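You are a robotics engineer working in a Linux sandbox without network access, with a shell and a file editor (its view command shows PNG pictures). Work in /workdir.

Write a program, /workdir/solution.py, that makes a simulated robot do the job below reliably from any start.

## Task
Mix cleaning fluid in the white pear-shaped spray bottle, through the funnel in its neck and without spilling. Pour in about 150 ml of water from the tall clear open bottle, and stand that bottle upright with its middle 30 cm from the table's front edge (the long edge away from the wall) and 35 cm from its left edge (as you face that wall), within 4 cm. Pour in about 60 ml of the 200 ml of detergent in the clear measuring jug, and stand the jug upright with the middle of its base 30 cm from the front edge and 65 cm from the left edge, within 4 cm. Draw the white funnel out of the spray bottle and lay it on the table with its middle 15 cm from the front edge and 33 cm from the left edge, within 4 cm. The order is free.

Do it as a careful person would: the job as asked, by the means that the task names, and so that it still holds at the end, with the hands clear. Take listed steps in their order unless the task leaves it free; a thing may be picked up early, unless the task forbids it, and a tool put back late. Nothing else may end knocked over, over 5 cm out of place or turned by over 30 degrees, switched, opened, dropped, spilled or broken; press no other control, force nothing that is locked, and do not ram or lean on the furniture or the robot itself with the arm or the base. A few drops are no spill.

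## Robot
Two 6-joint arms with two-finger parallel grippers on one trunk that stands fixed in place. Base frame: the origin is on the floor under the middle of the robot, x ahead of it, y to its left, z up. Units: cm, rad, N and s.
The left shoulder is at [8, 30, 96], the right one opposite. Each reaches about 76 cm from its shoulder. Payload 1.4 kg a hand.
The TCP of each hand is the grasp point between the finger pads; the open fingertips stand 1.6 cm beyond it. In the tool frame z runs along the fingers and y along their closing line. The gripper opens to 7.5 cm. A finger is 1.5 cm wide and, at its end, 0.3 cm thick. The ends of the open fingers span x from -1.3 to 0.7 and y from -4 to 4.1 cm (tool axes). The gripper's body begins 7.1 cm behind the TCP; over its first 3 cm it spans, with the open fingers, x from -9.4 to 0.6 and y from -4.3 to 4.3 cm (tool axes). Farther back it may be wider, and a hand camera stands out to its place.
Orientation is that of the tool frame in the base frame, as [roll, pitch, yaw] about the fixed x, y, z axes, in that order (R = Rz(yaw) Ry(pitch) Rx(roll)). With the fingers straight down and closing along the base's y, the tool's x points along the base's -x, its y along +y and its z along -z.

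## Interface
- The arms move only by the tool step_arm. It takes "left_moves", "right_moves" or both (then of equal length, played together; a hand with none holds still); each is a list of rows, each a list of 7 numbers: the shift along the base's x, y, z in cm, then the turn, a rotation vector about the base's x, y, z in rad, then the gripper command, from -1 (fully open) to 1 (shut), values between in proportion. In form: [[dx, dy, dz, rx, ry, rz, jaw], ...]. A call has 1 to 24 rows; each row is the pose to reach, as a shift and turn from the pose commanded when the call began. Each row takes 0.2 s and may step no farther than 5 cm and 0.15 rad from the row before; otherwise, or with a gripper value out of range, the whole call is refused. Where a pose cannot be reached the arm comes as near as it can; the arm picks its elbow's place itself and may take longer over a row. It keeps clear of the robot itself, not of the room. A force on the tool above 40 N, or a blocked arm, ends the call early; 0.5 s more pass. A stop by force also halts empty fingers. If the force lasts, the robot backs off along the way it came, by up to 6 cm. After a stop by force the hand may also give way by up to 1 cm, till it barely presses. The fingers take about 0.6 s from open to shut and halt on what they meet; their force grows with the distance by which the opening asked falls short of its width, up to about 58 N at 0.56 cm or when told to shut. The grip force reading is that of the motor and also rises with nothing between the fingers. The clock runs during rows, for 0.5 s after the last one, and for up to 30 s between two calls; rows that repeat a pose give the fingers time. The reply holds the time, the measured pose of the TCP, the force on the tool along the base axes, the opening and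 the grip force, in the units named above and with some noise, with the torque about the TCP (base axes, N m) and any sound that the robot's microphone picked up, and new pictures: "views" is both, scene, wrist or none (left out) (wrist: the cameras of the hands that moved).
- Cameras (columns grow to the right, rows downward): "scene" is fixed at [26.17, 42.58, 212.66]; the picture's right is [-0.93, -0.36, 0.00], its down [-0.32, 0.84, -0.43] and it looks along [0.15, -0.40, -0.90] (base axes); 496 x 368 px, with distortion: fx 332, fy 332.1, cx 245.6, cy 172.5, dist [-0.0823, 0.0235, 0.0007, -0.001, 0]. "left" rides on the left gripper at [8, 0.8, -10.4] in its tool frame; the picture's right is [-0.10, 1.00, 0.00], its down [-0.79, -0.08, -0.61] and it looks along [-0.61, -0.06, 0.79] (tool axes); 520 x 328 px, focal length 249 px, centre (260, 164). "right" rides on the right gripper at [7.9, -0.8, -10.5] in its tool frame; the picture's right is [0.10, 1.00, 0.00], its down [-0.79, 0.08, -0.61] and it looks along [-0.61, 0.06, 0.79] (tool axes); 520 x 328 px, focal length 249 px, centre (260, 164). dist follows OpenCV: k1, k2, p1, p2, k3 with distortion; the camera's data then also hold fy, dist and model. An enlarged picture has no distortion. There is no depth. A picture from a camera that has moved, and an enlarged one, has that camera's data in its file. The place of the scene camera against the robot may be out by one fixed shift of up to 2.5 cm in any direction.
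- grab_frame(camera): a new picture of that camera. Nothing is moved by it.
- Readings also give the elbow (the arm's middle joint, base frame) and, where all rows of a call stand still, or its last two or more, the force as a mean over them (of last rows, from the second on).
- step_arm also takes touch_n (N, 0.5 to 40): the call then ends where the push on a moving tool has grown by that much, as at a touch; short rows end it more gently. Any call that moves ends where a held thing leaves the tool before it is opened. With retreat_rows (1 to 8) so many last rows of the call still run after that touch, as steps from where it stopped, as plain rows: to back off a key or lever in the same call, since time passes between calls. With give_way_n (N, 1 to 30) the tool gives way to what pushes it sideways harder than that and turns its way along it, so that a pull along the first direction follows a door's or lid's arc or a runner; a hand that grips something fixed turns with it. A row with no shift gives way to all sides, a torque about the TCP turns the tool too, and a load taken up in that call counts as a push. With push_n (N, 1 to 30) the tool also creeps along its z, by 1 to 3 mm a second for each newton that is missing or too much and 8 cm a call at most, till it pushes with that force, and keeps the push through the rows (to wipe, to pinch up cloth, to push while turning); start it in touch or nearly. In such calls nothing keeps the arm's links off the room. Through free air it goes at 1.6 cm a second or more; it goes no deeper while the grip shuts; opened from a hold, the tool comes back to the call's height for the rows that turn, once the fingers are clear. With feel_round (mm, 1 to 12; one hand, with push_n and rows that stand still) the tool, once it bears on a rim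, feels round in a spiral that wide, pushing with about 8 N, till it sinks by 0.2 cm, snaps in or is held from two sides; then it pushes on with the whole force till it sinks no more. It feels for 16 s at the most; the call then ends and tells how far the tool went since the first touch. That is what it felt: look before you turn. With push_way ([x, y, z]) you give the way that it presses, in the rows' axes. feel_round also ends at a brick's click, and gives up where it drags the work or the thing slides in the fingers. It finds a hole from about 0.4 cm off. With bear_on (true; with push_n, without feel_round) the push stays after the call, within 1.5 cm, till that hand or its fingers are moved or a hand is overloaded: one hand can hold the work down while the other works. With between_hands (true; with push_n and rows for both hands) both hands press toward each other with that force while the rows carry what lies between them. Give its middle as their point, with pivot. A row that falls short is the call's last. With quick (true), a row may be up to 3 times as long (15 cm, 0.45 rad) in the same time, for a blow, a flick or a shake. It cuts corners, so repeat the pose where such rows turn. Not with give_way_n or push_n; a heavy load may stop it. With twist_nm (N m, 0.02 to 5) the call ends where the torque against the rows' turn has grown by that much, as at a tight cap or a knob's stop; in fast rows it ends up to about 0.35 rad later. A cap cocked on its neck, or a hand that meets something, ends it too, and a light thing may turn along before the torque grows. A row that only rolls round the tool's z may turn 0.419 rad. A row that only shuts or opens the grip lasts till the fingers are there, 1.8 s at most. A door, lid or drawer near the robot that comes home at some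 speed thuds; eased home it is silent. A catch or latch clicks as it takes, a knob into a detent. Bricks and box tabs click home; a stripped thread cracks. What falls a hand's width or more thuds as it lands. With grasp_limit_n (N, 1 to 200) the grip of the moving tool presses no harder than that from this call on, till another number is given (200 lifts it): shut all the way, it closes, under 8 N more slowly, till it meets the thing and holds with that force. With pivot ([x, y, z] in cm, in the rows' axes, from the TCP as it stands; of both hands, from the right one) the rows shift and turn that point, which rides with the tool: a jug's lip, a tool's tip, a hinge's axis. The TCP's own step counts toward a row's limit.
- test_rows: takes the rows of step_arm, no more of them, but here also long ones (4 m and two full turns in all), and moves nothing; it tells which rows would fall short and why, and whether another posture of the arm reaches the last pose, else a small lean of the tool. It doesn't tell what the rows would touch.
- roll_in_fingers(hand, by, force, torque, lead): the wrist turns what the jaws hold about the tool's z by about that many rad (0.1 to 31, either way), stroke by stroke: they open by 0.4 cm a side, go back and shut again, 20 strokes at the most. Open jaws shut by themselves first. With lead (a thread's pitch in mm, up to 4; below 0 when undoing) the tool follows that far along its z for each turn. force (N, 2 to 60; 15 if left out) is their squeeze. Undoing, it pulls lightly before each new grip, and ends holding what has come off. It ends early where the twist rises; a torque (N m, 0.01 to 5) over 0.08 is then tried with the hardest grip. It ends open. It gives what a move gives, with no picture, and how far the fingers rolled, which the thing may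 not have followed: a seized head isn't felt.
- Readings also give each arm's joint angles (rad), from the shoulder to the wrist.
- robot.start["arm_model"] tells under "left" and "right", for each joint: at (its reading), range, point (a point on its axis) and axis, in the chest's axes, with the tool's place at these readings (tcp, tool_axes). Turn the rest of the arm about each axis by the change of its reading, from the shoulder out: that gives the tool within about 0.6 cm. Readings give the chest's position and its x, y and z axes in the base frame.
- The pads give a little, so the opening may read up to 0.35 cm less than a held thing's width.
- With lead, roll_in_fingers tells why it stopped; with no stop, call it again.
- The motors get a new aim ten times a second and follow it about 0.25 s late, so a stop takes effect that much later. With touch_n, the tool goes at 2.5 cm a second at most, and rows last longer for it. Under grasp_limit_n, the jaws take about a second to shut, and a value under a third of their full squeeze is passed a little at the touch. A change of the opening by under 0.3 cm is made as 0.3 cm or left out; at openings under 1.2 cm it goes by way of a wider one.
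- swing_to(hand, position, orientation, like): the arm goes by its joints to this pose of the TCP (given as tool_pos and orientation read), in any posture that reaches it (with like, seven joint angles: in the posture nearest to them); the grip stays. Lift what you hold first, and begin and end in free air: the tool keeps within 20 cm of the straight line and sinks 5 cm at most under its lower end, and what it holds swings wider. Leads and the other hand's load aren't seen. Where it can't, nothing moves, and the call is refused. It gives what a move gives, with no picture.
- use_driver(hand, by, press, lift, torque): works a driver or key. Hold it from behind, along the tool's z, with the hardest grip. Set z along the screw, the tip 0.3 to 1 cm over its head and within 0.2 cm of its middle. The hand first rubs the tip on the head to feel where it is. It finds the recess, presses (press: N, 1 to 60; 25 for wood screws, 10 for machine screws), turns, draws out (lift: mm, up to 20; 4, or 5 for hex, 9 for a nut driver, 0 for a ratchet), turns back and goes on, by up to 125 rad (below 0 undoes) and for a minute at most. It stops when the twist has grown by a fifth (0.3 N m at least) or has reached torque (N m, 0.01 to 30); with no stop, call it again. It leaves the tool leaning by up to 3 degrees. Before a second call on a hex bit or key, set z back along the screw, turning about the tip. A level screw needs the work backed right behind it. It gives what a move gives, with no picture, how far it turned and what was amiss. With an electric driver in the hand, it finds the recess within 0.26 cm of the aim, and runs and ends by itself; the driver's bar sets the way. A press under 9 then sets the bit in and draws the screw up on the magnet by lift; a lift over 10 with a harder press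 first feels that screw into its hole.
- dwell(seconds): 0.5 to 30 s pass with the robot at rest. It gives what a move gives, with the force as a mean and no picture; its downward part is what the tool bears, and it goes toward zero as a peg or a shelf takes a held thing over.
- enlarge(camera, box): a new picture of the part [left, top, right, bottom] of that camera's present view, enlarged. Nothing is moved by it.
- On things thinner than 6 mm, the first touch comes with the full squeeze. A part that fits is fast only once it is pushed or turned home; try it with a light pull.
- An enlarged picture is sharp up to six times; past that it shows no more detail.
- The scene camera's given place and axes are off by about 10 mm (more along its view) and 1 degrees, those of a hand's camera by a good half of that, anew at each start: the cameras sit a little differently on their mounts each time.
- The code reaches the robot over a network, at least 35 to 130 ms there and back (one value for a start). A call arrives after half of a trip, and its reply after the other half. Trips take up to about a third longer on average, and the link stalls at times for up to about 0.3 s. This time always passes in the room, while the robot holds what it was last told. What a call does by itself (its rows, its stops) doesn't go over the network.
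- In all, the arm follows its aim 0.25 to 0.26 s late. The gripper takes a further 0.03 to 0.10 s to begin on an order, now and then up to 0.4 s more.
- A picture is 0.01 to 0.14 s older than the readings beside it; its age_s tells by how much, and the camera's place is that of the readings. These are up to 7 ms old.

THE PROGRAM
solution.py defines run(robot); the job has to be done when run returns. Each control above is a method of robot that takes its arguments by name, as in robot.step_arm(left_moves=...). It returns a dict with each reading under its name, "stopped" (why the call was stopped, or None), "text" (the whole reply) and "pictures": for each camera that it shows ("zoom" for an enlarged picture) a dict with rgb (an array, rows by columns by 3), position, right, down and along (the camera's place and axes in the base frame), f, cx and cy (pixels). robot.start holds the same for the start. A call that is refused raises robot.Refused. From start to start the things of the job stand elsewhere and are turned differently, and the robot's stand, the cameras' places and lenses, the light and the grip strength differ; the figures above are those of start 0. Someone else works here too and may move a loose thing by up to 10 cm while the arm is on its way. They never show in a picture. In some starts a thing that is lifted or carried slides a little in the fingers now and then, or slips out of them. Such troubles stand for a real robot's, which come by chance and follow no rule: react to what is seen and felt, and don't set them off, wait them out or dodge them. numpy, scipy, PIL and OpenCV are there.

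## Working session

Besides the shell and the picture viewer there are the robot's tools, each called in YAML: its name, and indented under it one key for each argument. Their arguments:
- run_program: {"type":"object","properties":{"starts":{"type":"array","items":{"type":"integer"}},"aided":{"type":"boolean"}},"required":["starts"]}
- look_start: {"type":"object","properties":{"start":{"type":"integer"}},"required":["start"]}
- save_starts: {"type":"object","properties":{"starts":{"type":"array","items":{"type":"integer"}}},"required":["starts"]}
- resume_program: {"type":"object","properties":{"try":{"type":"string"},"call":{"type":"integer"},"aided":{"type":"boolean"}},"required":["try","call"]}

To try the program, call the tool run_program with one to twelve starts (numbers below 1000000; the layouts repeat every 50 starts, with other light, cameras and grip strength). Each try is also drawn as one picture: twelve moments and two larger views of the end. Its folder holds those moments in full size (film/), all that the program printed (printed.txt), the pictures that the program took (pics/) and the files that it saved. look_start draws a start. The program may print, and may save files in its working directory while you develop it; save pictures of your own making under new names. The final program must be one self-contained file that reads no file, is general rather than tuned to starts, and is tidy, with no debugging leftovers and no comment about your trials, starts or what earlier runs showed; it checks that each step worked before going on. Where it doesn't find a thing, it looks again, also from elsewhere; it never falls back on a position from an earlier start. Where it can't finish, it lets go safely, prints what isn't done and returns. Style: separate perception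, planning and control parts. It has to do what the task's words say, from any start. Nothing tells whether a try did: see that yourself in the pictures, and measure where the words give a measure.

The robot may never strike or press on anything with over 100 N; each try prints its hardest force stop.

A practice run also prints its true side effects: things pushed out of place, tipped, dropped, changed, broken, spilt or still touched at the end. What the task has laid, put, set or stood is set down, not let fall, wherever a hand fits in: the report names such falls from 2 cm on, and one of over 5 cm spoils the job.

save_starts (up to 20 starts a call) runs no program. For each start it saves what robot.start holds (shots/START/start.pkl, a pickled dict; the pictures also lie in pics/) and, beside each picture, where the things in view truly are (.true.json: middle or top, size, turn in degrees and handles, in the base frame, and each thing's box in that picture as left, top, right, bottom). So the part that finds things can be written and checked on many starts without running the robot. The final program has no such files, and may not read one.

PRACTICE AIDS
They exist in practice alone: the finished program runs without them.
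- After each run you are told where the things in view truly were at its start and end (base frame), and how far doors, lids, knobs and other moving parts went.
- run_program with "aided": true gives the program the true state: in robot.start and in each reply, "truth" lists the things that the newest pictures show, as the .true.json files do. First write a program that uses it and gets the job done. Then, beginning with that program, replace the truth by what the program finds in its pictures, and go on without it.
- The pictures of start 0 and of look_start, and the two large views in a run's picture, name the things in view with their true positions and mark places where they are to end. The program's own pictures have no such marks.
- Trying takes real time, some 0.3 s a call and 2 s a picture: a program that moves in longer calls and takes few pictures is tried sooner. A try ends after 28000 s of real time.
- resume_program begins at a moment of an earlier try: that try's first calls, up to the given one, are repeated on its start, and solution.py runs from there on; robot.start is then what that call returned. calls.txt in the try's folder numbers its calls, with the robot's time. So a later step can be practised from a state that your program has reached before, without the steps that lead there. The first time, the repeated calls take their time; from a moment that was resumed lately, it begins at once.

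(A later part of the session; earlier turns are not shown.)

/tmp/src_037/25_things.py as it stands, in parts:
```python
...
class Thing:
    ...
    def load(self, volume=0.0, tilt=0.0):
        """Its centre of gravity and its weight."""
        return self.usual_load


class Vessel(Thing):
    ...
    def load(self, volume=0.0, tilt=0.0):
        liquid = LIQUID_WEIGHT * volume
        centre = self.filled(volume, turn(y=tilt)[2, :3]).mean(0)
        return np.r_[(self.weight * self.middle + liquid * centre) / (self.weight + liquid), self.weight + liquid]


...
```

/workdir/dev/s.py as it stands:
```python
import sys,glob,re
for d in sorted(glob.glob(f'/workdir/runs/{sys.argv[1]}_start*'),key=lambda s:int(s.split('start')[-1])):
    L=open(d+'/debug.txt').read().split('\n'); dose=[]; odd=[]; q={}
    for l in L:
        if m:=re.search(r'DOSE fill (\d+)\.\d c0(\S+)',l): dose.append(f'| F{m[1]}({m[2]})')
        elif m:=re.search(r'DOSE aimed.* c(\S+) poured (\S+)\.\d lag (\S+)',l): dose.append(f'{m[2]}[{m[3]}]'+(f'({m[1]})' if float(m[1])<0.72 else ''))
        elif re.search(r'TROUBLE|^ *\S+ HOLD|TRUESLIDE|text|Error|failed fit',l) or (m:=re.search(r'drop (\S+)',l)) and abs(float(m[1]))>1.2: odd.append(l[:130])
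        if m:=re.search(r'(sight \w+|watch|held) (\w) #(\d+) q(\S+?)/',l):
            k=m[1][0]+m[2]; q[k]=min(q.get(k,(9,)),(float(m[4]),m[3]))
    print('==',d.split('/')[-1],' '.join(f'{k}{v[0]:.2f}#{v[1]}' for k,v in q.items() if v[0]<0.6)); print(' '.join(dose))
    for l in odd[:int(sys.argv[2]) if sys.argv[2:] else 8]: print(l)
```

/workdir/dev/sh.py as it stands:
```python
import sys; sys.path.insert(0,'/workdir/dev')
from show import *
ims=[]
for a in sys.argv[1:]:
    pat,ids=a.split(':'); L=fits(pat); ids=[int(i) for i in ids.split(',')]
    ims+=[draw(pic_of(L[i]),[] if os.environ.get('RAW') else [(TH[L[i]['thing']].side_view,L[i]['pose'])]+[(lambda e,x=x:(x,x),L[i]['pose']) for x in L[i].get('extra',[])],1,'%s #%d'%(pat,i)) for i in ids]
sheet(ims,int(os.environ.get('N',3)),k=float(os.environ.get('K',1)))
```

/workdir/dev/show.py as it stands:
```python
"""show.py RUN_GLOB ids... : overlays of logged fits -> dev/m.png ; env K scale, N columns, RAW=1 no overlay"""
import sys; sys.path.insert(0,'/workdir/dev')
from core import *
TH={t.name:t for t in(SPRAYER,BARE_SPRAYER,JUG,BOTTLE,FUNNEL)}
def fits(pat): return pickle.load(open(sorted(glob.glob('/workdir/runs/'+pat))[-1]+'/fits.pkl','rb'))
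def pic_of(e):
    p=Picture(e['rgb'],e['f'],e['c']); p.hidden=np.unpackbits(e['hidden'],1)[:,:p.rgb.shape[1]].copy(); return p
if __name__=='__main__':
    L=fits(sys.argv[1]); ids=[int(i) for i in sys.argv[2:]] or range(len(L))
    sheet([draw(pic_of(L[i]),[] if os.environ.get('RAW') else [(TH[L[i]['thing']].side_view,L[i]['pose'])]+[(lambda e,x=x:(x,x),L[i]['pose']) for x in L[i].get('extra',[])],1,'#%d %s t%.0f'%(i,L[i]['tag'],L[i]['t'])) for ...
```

run_program:
  starts: [100,102,103,105,106,108,109,111,112,114,115,117]

```text
start 100: the program ran to its end; ended at 314 s after 285 calls; force stops 0; side effects: none; picture: runs/037_start100/film.png
truly, at the start (base frame, cm): water bottle middle [56.7, 21.1, 103.4], turned -176.0 degrees; spray bottle middle [56.2, -2.4, 100.2], turned 94.0 degrees; brown table top [74.5, -15.0, 92.0], turned -90.0 degrees; measuring jug middle [51.1, -31.1, 99.2], turned -97.0 degrees; funnel middle [56.3, -3.3, 109.4], turned 94.0 degrees; spray head middle [65.3, -42.0, 93.5], turned to -0.0 degrees (shut 0.0, open 360.0)
truly, at the end (base frame, cm): water bottle middle [64.7, 9.1, 103.4], turned 163.0 degrees; spray bottle middle [56.3, -2.5, 100.2], turned 96.0 degrees; brown table top [74.5, -15.0, 92.0], turned -90.0 degrees; measuring jug middle [65.6, -22.2, 99.2], turned -65.0 degrees; funnel middle [49.2, 11.7, 94.1], turned 26.0 degrees; spray head middle [65.3, -42.0, 93.5], turned to -0.0 degrees (shut 0.0, open 360.0); spray head collar middle [68.1, -39.6, 93.8], turned 130.0 degrees; spray nozzle middle [67.7, -46.2, 93.0], turned to 90.0 degrees (shut 0.0, open 180.0); spray head trigger middle [69.6, -43.3, 93.4], turned to -0.0 degrees (shut 0.0, open 20.0)
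truly, parts that move: spray head turns from 0 (shut) to 360 (open) degrees: -0 at the start, -0 to -0 on the way, -0 at the end; spray nozzle turns from 0 (shut) to 180 (open) degrees: 90 at the start, 90 to 90 on the way, 90 at the end; spray head trigger turns from 0 (shut) to 20 (open) degrees: -0 at the start, -0 to -0 on the way, -0 at the end; dip tube turns from 0 (shut) to 60 (open) degrees: -0.4 at the start, -0.4 to -0 on the way, -0 at the end
Poured about 150 ml of water.
Poured about 58 ml of detergent.
All done.

start 102: the program ran to its end; ended at 375 s after 324 calls; force stops 0; side effects: none; picture: runs/037_start102/film.png
truly, at the start (base frame, cm): water bottle middle [57.8, 16.1, 103.4], turned 61.0 degrees; spray bottle middle [59.6, -2.3, 100.2], turned -82.0 degrees; brown table top [74.5, -15.0, 92.0], turned -90.0 degrees; measuring jug middle [51.4, -32.3, 99.2], turned 171.0 degrees; funnel middle [59.5, -1.4, 109.4], turned -81.0 degrees; spray head middle [65.3, -42.0, 93.5], turned to -0.0 degrees (shut 0.0, open 360.0)
truly, at the end (base frame, cm): water bottle middle [64.6, 9.8, 103.4], turned 26.0 degrees; spray bottle middle [59.6, -2.3, 100.2], turned -81.0 degrees; brown table top [74.5, -15.0, 92.0], turned -90.0 degrees; measuring jug middle [64.4, -22.3, 99.2], turned -62.0 degrees; funnel middle [49.1, 11.7, 94.2], turned -22.0 degrees; spray head middle [65.3, -42.0, 93.5], turned to -0.0 degrees (shut 0.0, open 360.0); spray head collar middle [68.1, -39.6, 93.8], turned 130.0 degrees; spray head trigger middle [69.6, -43.3, 93.4], turned to -0.0 degrees (shut 0.0, open 20.0)
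truly, parts that move: spray head turns from 0 (shut) to 360 (open) degrees: -0 at the start, -0 to -0 on the way, -0 at the end; spray nozzle turns from 0 (shut) to 180 (open) degrees: 90 at the start, 90 to 90 on the way, 90 at the end; spray head trigger turns from 0 (shut) to 20 (open) degrees: -0 at the start, -0 to -0 on the way, -0 at the end; dip tube turns from 0 (shut) to 60 (open) degrees: -0.4 at the start, -0.4 to -0.4 on the way, -0.4 at the end; dip tube turns from 0 (shut) to 60 (open) degrees: -0 at the start, -0 to -0 on the way, -0 at the end; dip tube turns from 0 (shut) to 60 (open) degrees: -0.4 at the start, -0.4 to -0.4 on the way, -0.4 at the end
Poured about 146 ml of water.
Poured about 66 ml of detergent.
All done.

start 103: the program ran to its end; ended at 350 s after 298 calls; force stops 0; side effects: none; picture: runs/037_start103/film.png
truly, at the start (base frame, cm): water bottle middle [58.5, 21.9, 103.4], turned -98.0 degrees; spray bottle middle [55.9, -1.1, 100.2], turned -8.0 degrees; brown table top [74.5, -15.0, 92.0], turned -90.0 degrees; measuring jug middle [53.3, -24.6, 99.2], turned 68.0 degrees; funnel middle [55.0, -1.0, 109.4], turned -8.0 degrees; spray head middle [65.3, -42.0, 93.5], turned to -0.0 degrees (shut 0.0, open 360.0)
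truly, at the end (base frame, cm): water bottle middle [64.4, 10.2, 103.4], turned -137.0 degrees; spray bottle middle [56.1, -1.2, 100.2], turned -5.0 degrees; brown table top [74.5, -15.0, 92.0], turned -90.0 degrees; measuring jug middle [64.0, -19.4, 99.2], turned 134.0 degrees; funnel middle [49.2, 12.3, 94.2], turned 35.0 degrees; spray head middle [65.3, -42.0, 93.5], turned to -0.0 degrees (shut 0.0, open 360.0); spray head collar middle [68.1, -39.6, 93.8], turned 130.0 degrees
truly, parts that move: spray head turns from 0 (shut) to 360 (open) degrees: -0 at the start, -0 to -0 on the way, -0 at the end; spray head trigger turns from 0 (shut) to 20 (open) degrees: -0 at the start, -0 to -0 on the way, -0 at the end; spray nozzle turns from 0 (shut) to 180 (open) degrees: 90 at the start, 90 to 90 on the way, 90 at the end; dip tube turns from 0 (shut) to 60 (open) degrees: -0 at the start, -0 to -0 on the way, -0 at the end; dip tube turns from 0 (shut) to 60 (open) degrees: -0 at the start, -0 to -0 on the way, -0 at the end; dip tube turns from 0 (shut) to 60 (open) degrees: -0 at the start, -0 to -0 on the way, -0 at the end
Poured about 144 ml of water.
Poured about 59 ml of detergent.
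All done.

start 105: the program ran to its end; ended at 348 s after 338 calls; force stops 0; side effects: none; picture: runs/037_start105/film.png
truly, at the start (base frame, cm): water bottle middle [47.1, 12.0, 103.4], turned 110.0 degrees; spray bottle middle [45.5, -2.4, 100.2], turned -10.0 degrees; brown table top [69.5, -15.0, 92.0], turned -90.0 degrees; measuring jug middle [51.9, -22.2, 99.2], turned 8.0 degrees; funnel middle [44.6, -2.2, 109.4], turned -10.0 degrees; spray head middle [60.3, -42.0, 93.5], turned to -0.0 degrees (shut 0.0, open 360.0); spray nozzle middle [62.7, -46.2, 93.0], turned to 90.0 degrees (shut 0.0, open 180.0); spray head collar middle [63.1, -39.6, 93.8], turned 130.0 degrees; spray head trigger middle [64.6, -43.3, 93.4], turned to -0.0 degrees (shut 0.0, open 20.0)
truly, at the end (base frame, cm): water bottle middle [59.3, 9.5, 103.4], turned 123.0 degrees; spray bottle middle [45.5, -2.4, 100.2], turned -11.0 degrees; brown table top [69.5, -15.0, 92.0], turned -90.0 degrees; measuring jug middle [60.0, -21.7, 99.2], turned -75.0 degrees; funnel middle [46.4, 12.1, 94.2], turned 18.0 degrees; spray head middle [60.3, -42.0, 93.5], turned to -0.0 degrees (shut 0.0, open 360.0); spray head collar middle [63.1, -39.6, 93.8], turned 130.0 degrees; spray nozzle middle [62.7, -46.2, 93.0], turned to 90.0 degrees (shut 0.0, open 180.0); spray head trigger middle [64.6, -43.3, 93.4], turned to -0.0 degrees (shut 0.0, open 20.0)
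truly, parts that move: spray head turns from 0 (shut) to 360 (open) degrees: -0 at the start, -0 to -0 on the way, -0 at the end; spray nozzle turns from 0 (shut) to 180 (open) degrees: 90 at the start, 90 to 90 on the way, 90 at the end; spray head trigger turns from 0 (shut) to 20 (open) degrees: -0 at the start, -0 to -0 on the way, -0 at the end; dip tube turns from 0 (shut) to 60 (open) degrees: -0 at the start, -0 to -0 on the way, -0 at the end; dip tube turns from 0 (shut) to 60 (open) degrees: -0.4 at the start, -0.4 to -0.4 on the way, -0.4 at the end; dip tube turns from 0 (shut) to 60 (open) degrees: -0.6 at the start, -0.6 to -0.6 on the way, -0.6 at the end; dip tube turns from 0 (shut) to 60 (open) degrees: -0.4 at the start, -0.4 to -0.4 on the way, -0.4 at the end
Poured about 151 ml of water.
Poured about 58 ml of detergent.
All done.

start 106: the program ran to its end; ended at 328 s after 293 calls; force stops 0; side effects: none; picture: runs/037_start106/film.png
truly, at the start (base frame, cm): water bottle middle [54.6, 15.3, 103.4], turned -40.0 degrees; spray bottle middle [57.2, -12.5, 100.2], turned 179.0 degrees; brown table top [74.5, -25.0, 92.0], turned -90.0 degrees; measuring jug middle [48.8, -30.8, 99.2], turned -48.0 degrees; funnel middle [58.1, -12.5, 109.4], turned 180.0 degrees; spray head middle [65.3, -52.0, 93.5], turned to -0.0 degrees (shut 0.0, open 360.0)
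truly, at the end (base frame, cm): water bottle middle [63.0, 0.7, 103.4], turned -76.0 degrees; spray bottle middle [57.2, -12.5, 100.2], turned 179.0 degrees; brown table top [74.5, -25.0, 92.0], turned -90.0 degrees; measuring jug middle [64.1, -32.1, 99.2], turned -83.0 degrees; funnel middle [50.4, 1.4, 94.1], turned -120.0 degrees; spray head middle [65.3, -52.0, 93.5], turned to -0.0 degrees (shut 0.0, open 360.0); spray head collar middle [68.1, -49.6, 93.8], turned 130.0 degrees
truly, parts that move: spray head turns from 0 (shut) to 360 (open) degrees: -0 at the start, -0 to -0 on the way, -0 at the end; spray nozzle turns from 0 (shut) to 180 (open) degrees: 90 at the start, 90 to 90 on the way, 90 at the end; spray head trigger turns from 0 (shut) to 20 (open) degrees: -0 at the start, -0 to -0 on the way, -0 at the end; dip tube turns from 0 (shut) to 60 (open) degrees: -0.4 at the start, -0.4 to -0.4 on the way, -0.4 at the end; dip tube turns from 0 (shut) to 60 (open) degrees: -0.6 at the start, -0.6 to -0.6 on the way, -0.6 at the end; dip tube turns from 0 (shut) to 60 (open) degrees: -0.6 at the start, -0.6 to -0.6 on the way, -0.6 at the end
Poured about 150 ml of water.
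Poured about 60 ml of detergent.
All done.

start 108: the program ran to its end; ended at 410 s after 349 calls; force stops 0; side effects: none; picture: runs/037_start108/film.png
truly, at the start (base frame, cm): water bottle middle [53.8, 10.2, 103.4], turned 98.0 degrees; spray bottle middle [55.0, -4.0, 100.2], turned -90.0 degrees; brown table top [74.5, -15.0, 92.0], turned -90.0 degrees; measuring jug middle [53.8, -31.5, 99.2], turned -172.0 degrees; funnel middle [55.0, -3.1, 109.4], turned -90.0 degrees; spray head middle [65.3, -42.0, 93.5], turned to -0.0 degrees (shut 0.0, open 360.0)
truly, at the end (base frame, cm): water bottle middle [64.5, 9.6, 103.4], turned 91.0 degrees; spray bottle middle [55.1, -4.0, 100.2], turned -91.0 degrees; brown table top [74.5, -15.0, 92.0], turned -90.0 degrees; measuring jug middle [66.5, -21.9, 99.2], turned -66.0 degrees; funnel middle [50.7, 10.9, 94.5], turned -21.0 degrees; spray head middle [65.3, -42.0, 93.5], turned to -0.0 degrees (shut 0.0, open 360.0); spray head collar middle [68.1, -39.6, 93.8], turned 130.0 degrees; spray nozzle middle [67.7, -46.2, 93.0], turned to 90.0 degrees (shut 0.0, open 180.0); spray head trigger middle [69.6, -43.3, 93.4], turned to -0.0 degrees (shut 0.0, open 20.0)
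truly, parts that move: spray head turns from 0 (shut) to 360 (open) degrees: -0 at the start, -0 to -0 on the way, -0 at the end; spray head trigger turns from 0 (shut) to 20 (open) degrees: -0 at the start, -0 to -0 on the way, -0 at the end; spray nozzle turns from 0 (shut) to 180 (open) degrees: 90 at the start, 90 to 90 on the way, 90 at the end; dip tube turns from 0 (shut) to 60 (open) degrees: -0.3 at the start, -0.6 to 0 on the way, 0 at the end; dip tube turns from 0 (shut) to 60 (open) degrees: -0.6 at the start, -0.6 to -0.6 on the way, -0.6 at the end; dip tube turns from 0 (shut) to 60 (open) degrees: -0.3 at the start, -0.3 to -0.3 on the way, -0.3 at the end
Poured about 153 ml of water.
Poured about 57 ml of detergent.
All done.

start 109: the program ran to its end; ended at 414 s after 349 calls; force stops 0; side effects: none; picture: runs/037_start109/film.png
truly, at the start (base frame, cm): water bottle middle [52.7, 25.0, 103.4], turned 50.0 degrees; spray bottle middle [50.0, 1.0, 100.2], turned -90.0 degrees; brown table top [69.5, -10.0, 92.0], turned -90.0 degrees; measuring jug middle [38.2, -22.1, 99.2], turned 83.0 degrees; funnel middle [50.0, 1.9, 109.4], turned -90.0 degrees; spray head middle [60.3, -37.0, 93.5], turned to -0.0 degrees (shut 0.0, open 360.0); spray nozzle middle [62.7, -41.2, 93.0], turned to 90.0 degrees (shut 0.0, open 180.0); spray head collar middle [63.1, -34.6, 93.8], turned 130.0 degrees; spray head trigger middle [64.6, -38.3, 93.4], turned to -0.0 degrees (shut 0.0, open 20.0)
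truly, at the end (base frame, cm): water bottle middle [59.2, 15.0, 103.4], turned 35.0 degrees; spray bottle middle [50.0, 1.0, 100.2], turned -90.0 degrees; brown table top [69.5, -10.0, 92.0], turned -90.0 degrees; measuring jug middle [58.9, -13.6, 99.2], turned 146.0 degrees; funnel middle [44.2, 16.7, 94.2], turned -90.0 degrees; spray head middle [60.3, -37.0, 93.5], turned to -0.0 degrees (shut 0.0, open 360.0); spray head collar middle [63.1, -34.6, 93.8], turned 130.0 degrees; spray nozzle middle [62.7, -41.2, 93.0], turned to 90.0 degrees (shut 0.0, open 180.0); spray head trigger middle [64.6, -38.3, 93.4], turned to -0.0 degrees (shut 0.0, open 20.0)
truly, parts that move: spray head turns from 0 (shut) to 360 (open) degrees: -0 at the start, -0 to -0 on the way, -0 at the end; spray nozzle turns from 0 (shut) to 180 (open) degrees: 90 at the start, 90 to 90 on the way, 90 at the end; spray head trigger turns from 0 (shut) to 20 (open) degrees: -0 at the start, -0 to -0 on the way, -0 at the end; dip tube turns from 0 (shut) to 60 (open) degrees: -0 at the start, -0 to -0 on the way, -0 at the end; dip tube turns from 0 (shut) to 60 (open) degrees: -0.6 at the start, -0.6 to -0.6 on the way, -0.6 at the end; dip tube turns from 0 (shut) to 60 (open) degrees: -0 at the start, -0 to -0 on the way, -0 at the end
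Trying again, as the left hand does not see the spray bottle with the funnel.
Poured about 145 ml of water.
Poured about 58 ml of detergent.
All done.

start 111: the program ran to its end; ended at 402 s after 356 calls; force stops 0; side effects: none; picture: runs/037_start111/film.png
truly, at the start (base frame, cm): water bottle middle [55.4, 1.9, 103.4], turned -161.0 degrees; spray bottle middle [56.5, -21.8, 100.2], turned -2.0 degrees; brown table top [74.5, -35.0, 92.0], turned -90.0 degrees; measuring jug middle [48.8, -40.2, 99.2], turned 8.0 degrees; funnel middle [55.6, -21.8, 109.4], turned -2.0 degrees
truly, at the end (base frame, cm): water bottle middle [63.3, -10.0, 103.4], turned 148.0 degrees; spray bottle middle [56.5, -21.8, 100.2], turned -2.0 degrees; brown table top [74.5, -35.0, 92.0], turned -90.0 degrees; measuring jug middle [63.7, -42.8, 99.2], turned -84.0 degrees; funnel middle [49.4, -9.4, 94.1], turned 25.0 degrees
truly, parts that move: spray head turns from 0 (shut) to 360 (open) degrees: -0 at the start, -0 to -0 on the way, -0 at the end; spray head trigger turns from 0 (shut) to 20 (open) degrees: -0 at the start, -0 to -0 on the way, -0 at the end; spray nozzle turns from 0 (shut) to 180 (open) degrees: 90 at the start, 90 to 90 on the way, 90 at the end
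Poured about 152 ml of water.
Poured about 59 ml of detergent.
All done.

start 112: the program ran to its end; ended at 373 s after 322 calls; force stops 0; side effects: none; picture: runs/037_start112/film.png
truly, at the start (base frame, cm): water bottle middle [54.9, 25.0, 103.4], turned 102.0 degrees; spray bottle middle [54.2, -1.9, 100.2], turned -169.0 degrees; brown table top [74.5, -15.0, 92.0], turned -90.0 degrees; measuring jug middle [56.8, -20.6, 99.2], turned 7.0 degrees; funnel middle [55.1, -1.7, 109.4], turned -169.0 degrees; spray head middle [65.3, -42.0, 93.5], turned to -0.0 degrees (shut 0.0, open 360.0)
truly, at the end (base frame, cm): water bottle middle [64.0, 9.6, 103.4], turned 76.0 degrees; spray bottle middle [54.2, -1.9, 100.2], turned -169.0 degrees; brown table top [74.5, -15.0, 92.0], turned -90.0 degrees; measuring jug middle [65.4, -21.3, 99.2], turned -65.0 degrees; funnel middle [50.3, 11.3, 94.2], turned -112.0 degrees; spray head middle [65.3, -42.0, 93.5], turned to -0.0 degrees (shut 0.0, open 360.0); spray head collar middle [68.1, -39.6, 93.8], turned 130.0 degrees
truly, parts that move: spray head turns from 0 (shut) to 360 (open) degrees: -0 at the start, -0 to -0 on the way, -0 at the end; spray nozzle turns from 0 (shut) to 180 (open) degrees: 90 at the start, 90 to 90 on the way, 90 at the end; dip tube turns from 0 (shut) to 60 (open) degrees: -0 at the start, -0 to -0 on the way, 0 at the end; spray head trigger turns from 0 (shut) to 20 (open) degrees: -0 at the start, -0 to -0 on the way, -0 at the end; dip tube turns from 0 (shut) to 60 (open) degrees: -0 at the start, -0 to -0 on the way, -0 at the end; dip tube turns from 0 (shut) to 60 (open) degrees: 0 at the start, 0 to 0 on the way, 0 at the end; dip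 tube turns from 0 (shut) to 60 (open) degrees: -0 at the start, -0 to -0 on the way, -0 at the end
Poured about 152 ml of water.
Poured about 57 ml of detergent.
All done.

start 114: the program ran to its end; ended at 345 s after 318 calls; force stops 0; side effects: none; picture: runs/037_start114/film.png
truly, at the start (base frame, cm): water bottle middle [53.6, 26.5, 103.4], turned -89.0 degrees; spray bottle middle [52.6, 1.1, 100.2], turned -3.0 degrees; brown table top [69.5, -10.0, 92.0], turned -90.0 degrees; measuring jug middle [49.7, -23.5, 99.2], turned -173.0 degrees; funnel middle [51.7, 1.2, 109.4], turned -3.0 degrees; spray head middle [60.3, -37.0, 93.5], turned to -0.0 degrees (shut 0.0, open 360.0); spray nozzle middle [62.7, -41.2, 93.0], turned to 90.0 degrees (shut 0.0, open 180.0); spray head collar middle [63.1, -34.6, 93.8], turned 130.0 degrees; spray head trigger middle [64.6, -38.3, 93.4], turned to -0.0 degrees (shut 0.0, open 20.0)
truly, at the end (base frame, cm): water bottle middle [59.5, 14.5, 103.4], turned -100.0 degrees; spray bottle middle [52.6, 1.1, 100.2], turned -3.0 degrees; measuring jug middle [59.9, -17.6, 99.2], turned -75.0 degrees; funnel middle [44.0, 16.6, 94.2], turned -18.0 degrees; spray head middle [60.3, -37.0, 93.5], turned to -0.0 degrees (shut 0.0, open 360.0); spray head collar middle [63.1, -34.6, 93.8], turned 130.0 degrees; spray nozzle middle [62.7, -41.2, 93.0], turned to 90.0 degrees (shut 0.0, open 180.0); spray head trigger middle [64.6, -38.3, 93.4], turned to -0.0 degrees (shut 0.0, open 20.0)
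truly, parts that move: spray head turns from 0 (shut) to 360 (open) degrees: -0 at the start, -0 to -0 on the way, -0 at the end; spray nozzle turns from 0 (shut) to 180 (open) degrees: 90 at the start, 90 to 90 on the way, 90 at the end; spray head trigger turns from 0 (shut) to 20 (open) degrees: -0 at the start, -0 to -0 on the way, -0 at the end; dip tube turns from 0 (shut) to 60 (open) degrees: -0 at the start, -0.4 to -0 on the way, -0 at the end; dip tube turns from 0 (shut) to 60 (open) degrees: -0 at the start, -0 to -0 on the way, -0 at the end; dip tube turns from 0 (shut) to 60 (open) degrees: -0.4 at the start, -0.4 to -0.4 on the way, -0.4 at the end
Poured about 142 ml of water.
Poured about 61 ml of detergent.
All done.

start 115: the program ran to its end; ended at 478 s after 404 calls; force stops 0; side effects: none; picture: runs/037_start115/film.png
truly, at the start (base frame, cm): water bottle middle [56.1, -3.0, 103.4], turned 89.0 degrees; spray bottle middle [55.0, -14.0, 100.2], turned -90.0 degrees; brown table top [74.5, -25.0, 92.0], turned -90.0 degrees; measuring jug middle [47.8, -44.2, 99.2], turned -84.0 degrees; funnel middle [55.0, -13.1, 109.4], turned -90.0 degrees; spray head middle [65.3, -52.0, 93.5], turned to -0.0 degrees (shut 0.0, open 360.0)
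truly, at the end (base frame, cm): water bottle middle [64.3, 2.3, 103.4], turned 102.0 degrees; spray bottle middle [55.0, -14.0, 100.2], turned -90.0 degrees; brown table top [74.5, -25.0, 92.0], turned -90.0 degrees; measuring jug middle [64.7, -32.8, 99.2], turned -69.0 degrees; funnel middle [49.6, 0.3, 94.1], turned 25.0 degrees; spray head middle [65.3, -52.0, 93.5], turned to -0.0 degrees (shut 0.0, open 360.0); spray head collar middle [68.1, -49.6, 93.8], turned 130.0 degrees
truly, parts that move: spray head turns from 0 (shut) to 360 (open) degrees: -0 at the start, -0 to -0 on the way, -0 at the end; spray head trigger turns from 0 (shut) to 20 (open) degrees: -0 at the start, -0 to -0 on the way, -0 at the end; spray nozzle turns from 0 (shut) to 180 (open) degrees: 90 at the start, 90 to 90 on the way, 90 at the end; dip tube turns from 0 (shut) to 60 (open) degrees: -0 at the start, -0 to -0 on the way, -0 at the end; dip tube turns from 0 (shut) to 60 (open) degrees: -0.6 at the start, -0.6 to -0.6 on the way, -0.6 at the end
Trying again, as the water bottle slid in the fingers.
Poured about 156 ml of water.
Poured about 57 ml of detergent.
All done.

start 117: the program ran to its end; ended at 351 s after 321 calls; force stops 0; side effects: none; picture: runs/037_start117/film.png
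truly, at the start (base frame, cm): water bottle middle [53.1, 23.5, 103.4], turned 20.0 degrees; spray bottle middle [49.9, -2.1, 100.2], turned -96.0 degrees; brown table top [69.5, -15.0, 92.0], turned -90.0 degrees; measuring jug middle [36.8, -23.0, 99.2], turned -69.0 degrees; funnel middle [50.0, -1.2, 109.4], turned -96.0 degrees; spray head middle [60.3, -42.0, 93.5], turned to -0.0 degrees (shut 0.0, open 360.0); spray nozzle middle [62.7, -46.2, 93.0], turned to 90.0 degrees (shut 0.0, open 180.0); spray head collar middle [63.1, -39.6, 93.8], turned 130.0 degrees; spray head trigger middle [64.6, -43.3, 93.4], turned to -0.0 degrees (shut 0.0, open 20.0)
truly, at the end (base frame, cm): water bottle middle [59.5, 9.5, 103.4], turned -10.0 degrees; spray bottle middle [49.9, -2.1, 100.2], turned -96.0 degrees; measuring jug middle [59.9, -21.8, 99.2], turned -77.0 degrees; funnel middle [45.4, 11.2, 94.5], turned -18.0 degrees; spray head middle [60.3, -42.0, 93.5], turned to -0.0 degrees (shut 0.0, open 360.0); spray head collar middle [63.1, -39.6, 93.8], turned 130.0 degrees; spray nozzle middle [62.7, -46.2, 93.0], turned to 90.0 degrees (shut 0.0, open 180.0); spray head trigger middle [64.6, -43.3, 93.4], turned to -0.0 degrees (shut 0.0, open 20.0)
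truly, parts that move: spray head turns from 0 (shut) to 360 (open) degrees: -0 at the start, -0 to -0 on the way, -0 at the end; spray nozzle turns from 0 (shut) to 180 (open) degrees: 90 at the start, 90 to 90 on the way, 90 at the end; spray head trigger turns from 0 (shut) to 20 (open) degrees: -0 at the start, -0 to -0 on the way, -0 at the end; dip tube turns from 0 (shut) to 60 (open) degrees: -0.4 at the start, -0.4 to 0 on the way, 0 at the end
Poured about 150 ml of water.
Poured about 60 ml of detergent.
All done.
```

```bash
cd /workdir; ls runs/037_start115 | head -20; python dev/s.py 037 3 | cut -c1-170; python - <<'P'
import json,glob
f=sorted(glob.glob('/workdir/shots/0/pics/*scene*.true.json'))[0]
d=json.load(open(f)); d=d if isinstance(d,list) else d.get('things',d)
print([ {k:t[k] for k in t if k in('name','size','top','centre')} for t in d if 'table' in t['name']])
P
```

```text
calls.txt
clutter.pkl
debug.txt
film
film.png
fits.pkl
pics
printed.txt
solution.py
== 037_start100 sS0.56#49 wW0.44#9
| F262(.92) 30[0.3] 114[0.0] 150[-0.1] | F201(.98) 18[-1.1] 30[0.0] 49[-0.2] 58[-0.3]
== 037_start102 wW0.52#23 sJ0.48#33
| F263(.80) 42[0.0] 120[-0.3] 145[-0.4] | F200(.97) 19[-1.2] 28[0.4] 49[-0.2] 55[0.2] 66[-0.9]
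== 037_start103 sS0.57#52 wW0.41#6 wJ0.54#37
| F269(.92) 30[0.6] 107[0.3] 144[-0.3] | F206(.97) 9[0.5] 27[0.4] 45[0.5] 54[1.1] 58[1.2]
== 037_start105 sS0.54#59 wW0.46#11 sJ0.54#34 wJ0.57#44 hF0.48#60
| F264(.93) 45[-0.0] 113[-0.0] 151[-0.3] | F207(.98) 17[-0.9] 36[-1.1] 49[-0.7] 57[-0.7]
== 037_start106 wW0.50#17 sJ0.52#31
| F274(.91) 26[0.6] 97[0.5] 149[-0.1] | F203(.96) 20[-1.4] 35[-0.9] 50[-0.7] 60[-1.0]
== 037_start108 sS0.53#5 wW0.46#8 sJ0.56#41
| F267(.91) 21[0.7] 87[1.0] 127[1.0] 152[0.9] | F202(.97) 22[-1.8] 40[-1.7] 51[-1.4] 57[-1.2]
== 037_start109 sS0.55#59
| F266(.77) 30[0.2] 104[0.2] 137[-0.0] 145[0.3] | F200(.77) 17[-0.8] 35[-1.0] 50[-0.9] 57[-0.8]
240.1 TROUBLE the left hand does not see the spray bottle with the funnel
240.1   failed fit #40 q0.00/0.00/0.73
== 037_start111 sS0.51#5 wW0.54#6 sJ0.58#37
| F267(.92) 14[1.7] 95[1.3] 136[0.9] 151[0.8] | F200(.98) 24[-2.1] 41[-1.9] 49[-1.2] 59[-1.4]
352.9 HOLD [-0.  -0.1  1.7] [0. 0. 0.] 
== 037_start112 sS0.53#60 wW0.44#5 sJ0.52#40
| F261(.85) 50[-0.5] 112[-0.2] 152[-0.7] | F199(.97) 19[-1.2] 38[-1.4] 50[-1.0] 56[-0.7]
364.6   text: ["right hand out of reach, approached as far as the arm can: row 1 (row 1: the arm can't take that pose from this po
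365.5 TROUBLE the right arm stopped: out of reach
== 037_start114 sJ0.54#31 hF0.57#57
| F264(.91) 29[0.4] 108[-0.1] 142[-0.3] | F207(.98) 11[0.2] 34[-0.7] 48[-0.3] 56[-0.1] 61[-0.1]
== 037_start115 sS0.56#68 wW0.42#47 sJ0.57#51
| F267(.84) 49[-0.7] 102[-0.1] 130[-0.0] 156[-0.6] | F207(.98) 22[-1.8] 39[-1.6] 49[-1.0] 57[-0.9]
 68.1 HOLD [ 0.  -0.2  0.8] [0. 0. 0.] 
 68.1 TROUBLE the water bottle slid in the fingers
421.4 HOLD [-0.  -0.1  1.5] [0. 0. 0.] 
== 037_start117 sS0.57#57 wW0.55#34 sJ0.44#37
| F264(.71) 31[-0.0] 101[-0.2] 130[-0.2] 150[-0.2] | F202(.98) 13[-0.2] 35[-0.9] 48[-0.3] 55[0.1] 59[0.2]
[{'name': 'brown table', 'top': [74.5, -15.0, 92.0], 'size': [116.0, 77.0]}]
```

View /workdir/runs/037_start115/film.png

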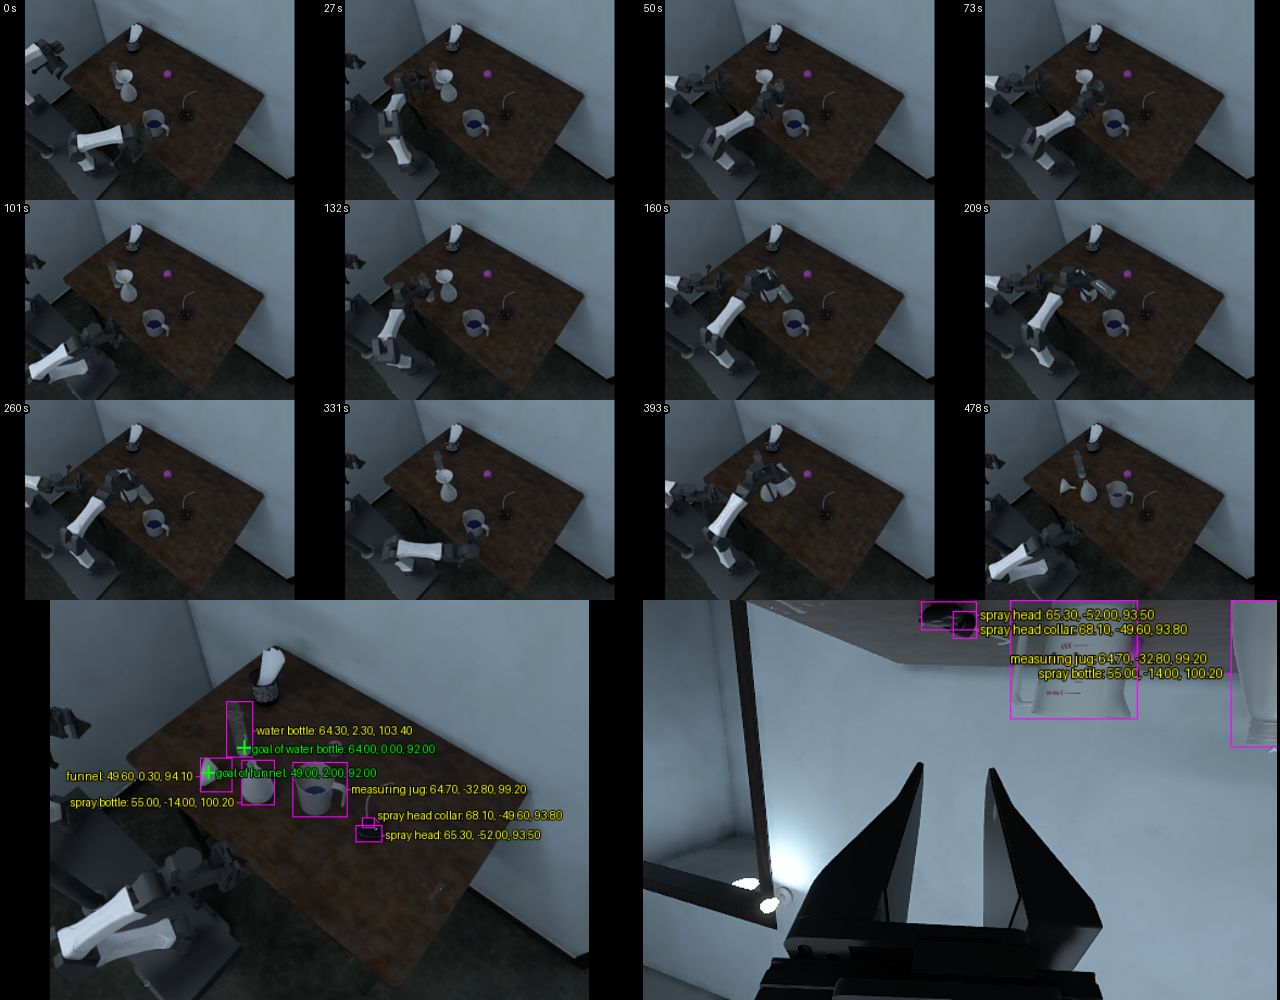

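```bash
cd /workdir && grep -B9 -A4 "out of reach, app" runs/037_start112/debug.txt | cut -c1-420; echo; grep -B8 -A8 "TROUBLE the left hand" runs/037_start109/debug.txt | cut -c1-200; N=3 K= python dev/sh.py 037_start109:40 037_start103:6 037_start117:37
```

```text
326.4 plan draw the funnel right cost 1.6 [ 54.7  -6.5 114.4] az-6 pitch26
331.9 sight right S #58 q0.56/0.56/0.13 surprise 1.25 bias [ 1.5 -0.1 -0.6] [-2.1  1.7  1.4]
335.1 sight right S #59 q0.56/0.56/0.56 surprise 0.05 bias [ 1.5 -0.1 -0.6] [-2.2  2.   1.5]
338.9 sight right S #60 q0.53/0.53/0.54 surprise 0.24 bias [ 1.6  0.1 -0.7] [-2.1  2.1  1.5]
345.7 shut right F 0.39 [ 55.   -6.3 114.5] az-6 pitch26 off [0.3 0.1 0.1] [-0.  -0.7  0.1] trim [ 0.2  0.1 -0.4] [-0.4  0.1  0. ]
345.7 held F #61 q0.62/0.62/0.61  
349.3 held F #62 q0.82/0.82/0.79  
358.4 held F #63 q0.79/0.79/0.78  
363.2 let go right [ 49.7  14.2 101.2] az33 pitch31 miss [0.4 0.2 1.1] [ 1.3 -1.4 -0.2] trim [-0.1  0.3 -0.8] [-0.8  0.3  0.5] None
364.6   text: ["right hand out of reach, approached as far as the arm can: row 1 (row 1: the arm can't take that pose from this posture; short by 0.0 cm and 0.052 rad)"]
364.6 STAY lead [-0.5  0.1 -2.1] [-2.4  2.1  1. ] joints [0.956, 0.63, 0.0, 1.269, 0.199, 1.909, -1.018] cmd [ 0.96  0.65  1.28  0.22 -0.32 -1.02] [1.8, 2.4, 1.4] [-0.02, 0.04, 0.02] trim [-0.1  0.3 -0.8] [-0.8  0.3  0.5]
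365.5 TROUBLE the right arm stopped: out of reach
365.5    sprang [ 0.1 -0.1  0.2] [ 0.2 -0.4 -0.3]
372.1   weak scene fit F [55.08  7.52] q0.93 #64

206.9 let go left [ 61.5  14.9 103.8] az-19 pitch10 miss [0.1 0.  0.3] [-0.4 -0.5  0.5] trim [ 0.1 -0.1 -0.5] [-0.1  0.3  0.3] None
208.5    sprang [ 0. -0. -0.] [0. 0. 0.]
213.9 plan handle the measuring jug right cost 2.3 [ 40.8 -13.9 100.7] az-7 pitch19
217.6 sight right J #37 q0.72/0.72/0.68 surprise 0.53 bias [1.5 0.5 0.3] [-1.  -1.   0.4]
221.0 sight right J #38 q0.76/0.76/0.73 surprise 0.35 bias [1.4 0.4 0.4] [-1.7 -1.1  0.6]
226.4 shut right J 0.97 [ 41.  -13.9 100.6] az-7 pitch20 off [-0.   0.1 -0.1] [-0.1 -0.3  0.3] trim [0.3 0.1 0.3] [ 0.4 -0.4  0.4]
229.2 drop -0.1 foot believed 95.2 true None #39
235.3 stance [-40.   6.] eye [ 24.  30. 119.]
240.1 TROUBLE the left hand does not see the spray bottle with the funnel
240.1   failed fit #40 q0.00/0.00/0.73
257.4 let go right [ 38.2 -13.8 100.8] az10 pitch19 miss [0.1 0.1 0.5] [ 0.  -0.9  0. ] trim [0. 0. 0.] [ 0. -0.  0.] None
258.6    sprang [-0.   0.  -0.1] [-0.1  0.2  0.1]
263.9 plan handle the measuring jug right cost 2.3 [ 38.  -14.  100.7] az9 pitch19
267.1 sight right J #41 q0.72/0.72/0.60 surprise 0.43 bias [1.1 0.  0.3] [-1.3 -1.3  0.7]
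270.7 sight right J #42 q0.72/0.72/0.69 surprise 0.45 bias [ 0.7 -0.1  0.2] [-2.1 -0.7  0.8]
273.7 sight right J #43 q0.73/0.73/0.72 surprise 0.10 bias [ 0.7 -0.2  0.2] [-2.2 -0.5  1. ]
279.5 shut right J 0.97 [ 38.7 -13.9 100.7] az6 pitch19 off [ 0.1  0.1 -0. ] [ 0.1 -0.9  0.2] trim [0.5 0.2 0.6] [ 0.3 -0.8  0.3]Traceback (most recent call last):
  File "/workdir/dev/sh.py", line 7, in <module>
    sheet(ims,int(os.environ.get('N',3)),k=float(os.environ.get('K',1)))
                                           ~~~~~^^^^^^^^^^^^^^^^^^^^^^^
ValueError: could not convert string to float: ''
```

View /workdir/dev/m.png

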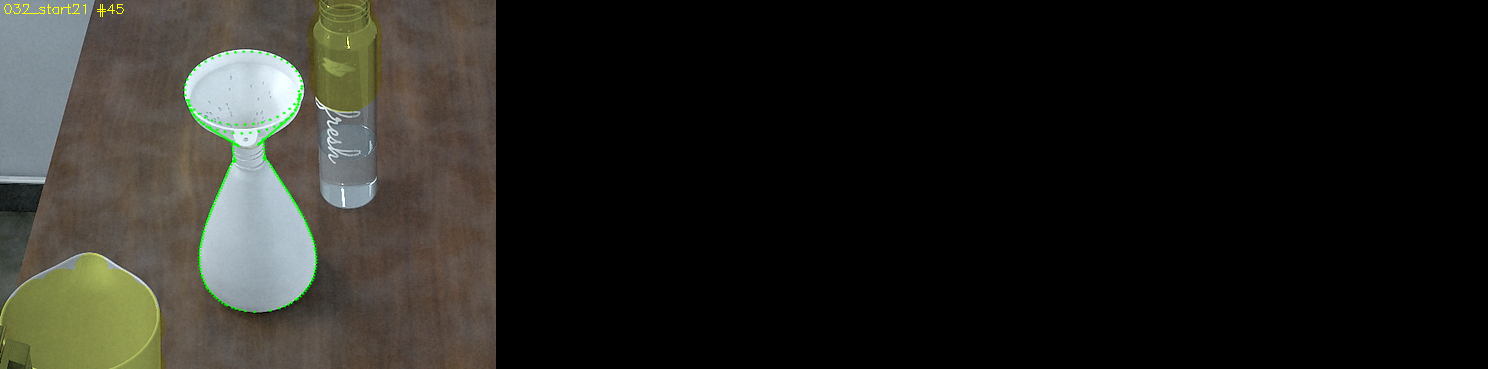

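```bash
cd /workdir && N=3 python dev/sh.py 037_start109:40 037_start103:6 037_start117:37; grep -A4 -E "stance" runs/037_start109/debug.txt | tail -6 | cut -c1-170
```

```text
--
287.8 stance [-40.   6.] eye [ 14.  25. 119.]
292.4 sight left S #45 q0.61/0.66/0.03 surprise 2.06 bias [ 2.2  0.2 -0.4] [-0.3  2.   1.3]
292.4 watch J #46 q0.63/0.62/0.20 in tool [-0.1  0.2  1.2] [1.9 0.1 1.1] 
297.6 watch J #48 q0.73/0.72/0.09 in tool [-0.1 -0.5  1.5] [ 2.2 -0.9 -0.1] 
297.6 GAUGE J #48 200.7 c0.77 expected 200
```

View /workdir/dev/m.png

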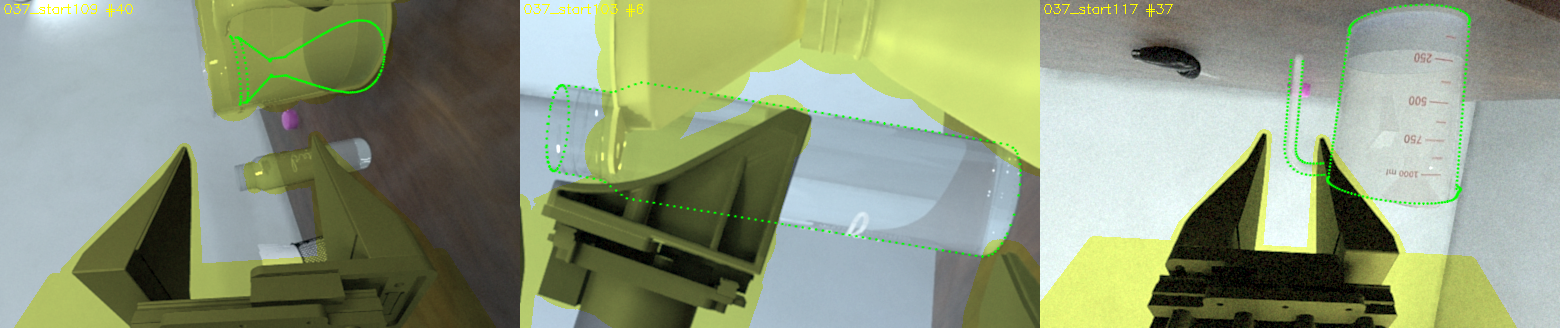

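```bash
cd /workdir/dev && cat t_plan.py
```

```text
import sys,time; sys.path.insert(0,'/workdir/dev')
import core
from core import *
class Fake:
    def __init__(s,st): s.start=pickle.load(open(f'/workdir/shots/{st}/start.pkl','rb'))
def setpose(a,T):
    a.link.readings[a.side+'_tool_pos']=T[:3,3]; a.link.readings[a.side+'_orientation']=Rotation.from_matrix(T[:3,:3]).as_euler('xyz'); a.goal=a.sent=T
def mk(s,noise=0):
    f=Link(Fake(s%50)); arms=[Arm(f,h) for h in SIDES]; w=World(f,arms); tr=truth(s); rng=np.random.default_rng(s)
    for a in arms: setpose(a,rest_pose(a.side)); a.bias=noise*rng.normal(0,1,6)*[.7,.7,.6,3.5*DEG,3.5*DEG,.7*DEG]
    w.table=standing([*(tr['T'][:2]+[-40.5,60]),0]); w.places={SPRAYER:tr['S'],JUG:tr['J'],BOTTLE:tr['W']}
    if s>=100:
        t=[SPRAYER,JUG,BOTTLE][rng.integers(3)]
        for _ in range(50):
            p=make_pose(heading(rng.uniform(0,6.3))*rng.uniform(6,10))@w.places[t]
            if clearance(place_balls(p,t.balls)[None],w.balls(t,*arms))[0]>1 and p[0,3]>w.table[0,3]+8: w.places[t]=p; w.note=t.name[0]+str((p[:2,3]).round()); break
    w.clutter=place_balls(w.table,np.c_[lattice([30,32.5,35],[-84,-87,-90],[2]),[2.5]*9]); return w,arms
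az=lambda p:bearing(p[:3,2])/DEG
def dr(c,v,poses): return droop(c.arm.side,joints_for(c.arm.side,c.arm.to_reading(poses@c.grip.way[-1]))[0],place_balls(inverse(c.grip.way[-1]),v.usual_load[None])[0]).max()
def one(s):
    w,arms=mk(s,s>=50); G={BOTTLE:apply(w.table,(30,-35,0)),JUG:apply(w.table,(30,-65,0)),FUNNEL:apply(w.table,(15,-33,0))}; t0=time.time(); o='%2d '%s+getattr(w,'note',''); R={}
    try:
        for v,kept in((BOTTLE,120),(JUG,140)):
            for k in range(4):
                c=plan_vessel(w,v,kept,G[v])
                if c.target is None: break
                o+=' | turn %s %.1f d%.1f'%(c.arm.side[0],c.cost,dr(c,v,c.place)); w.places[v]=c.target; R['turn']=dr(c,v,c.place)
            d,cp=plan_pour(w,c.arm,v,c.grip,kept); p,cq=plan_put(w,c.arm,v,c.grip,G[v]); n=v.name[0]
            R[n+'take']=dr(c,v,c.place); R[n+'pour']=dr(c,v,pour_poses(w.places[SPRAYER],v,d,pour_tilts(v,v.usual_fill))); R[n+'cost']=c.cost
            o+=' | %s %s %.1f d%.1f pour%d %.1f d%.1f put %.1f'%(n,c.arm.side[0],c.cost-cp-cq,R[n+'take'],np.round(wrap(d)/DEG)[0],cp,R[n+'pour'],cq); w.places[v]=p
        c=cheapest(draw_choices(w,G[FUNNEL]),'funnel'); p,cq=plan_put(w,c.arm,FUNNEL,c.grip,G[FUNNEL]); R['fcost']=c.cost
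        o+=' | F %s %.1f put %.1f'%(c.arm.side[0],c.cost-cq,cq)
    except (Trouble,ValueError) as e: o+=' !! '+str(e)
    R['time']=time.time()-t0
    return o,R
if __name__=='__main__':
    from multiprocessing import Pool
    if 'STRAIN' in os.environ: core.STRAIN=float(os.environ['STRAIN'])
    res=Pool(os.cpu_count()).map(one,[s for s in range(int(sys.argv[1]),int(sys.argv[2])) if s%50<40])
    for o,R in res:
        if '!!' in o or os.environ.get('ALL'): print(o)
    for k in sorted({k for _,R in res for k in R}): x=[R[k] for _,R in res if k in R]; print(k,len(x),np.percentile(x,[0,50,80,90,100]))
```

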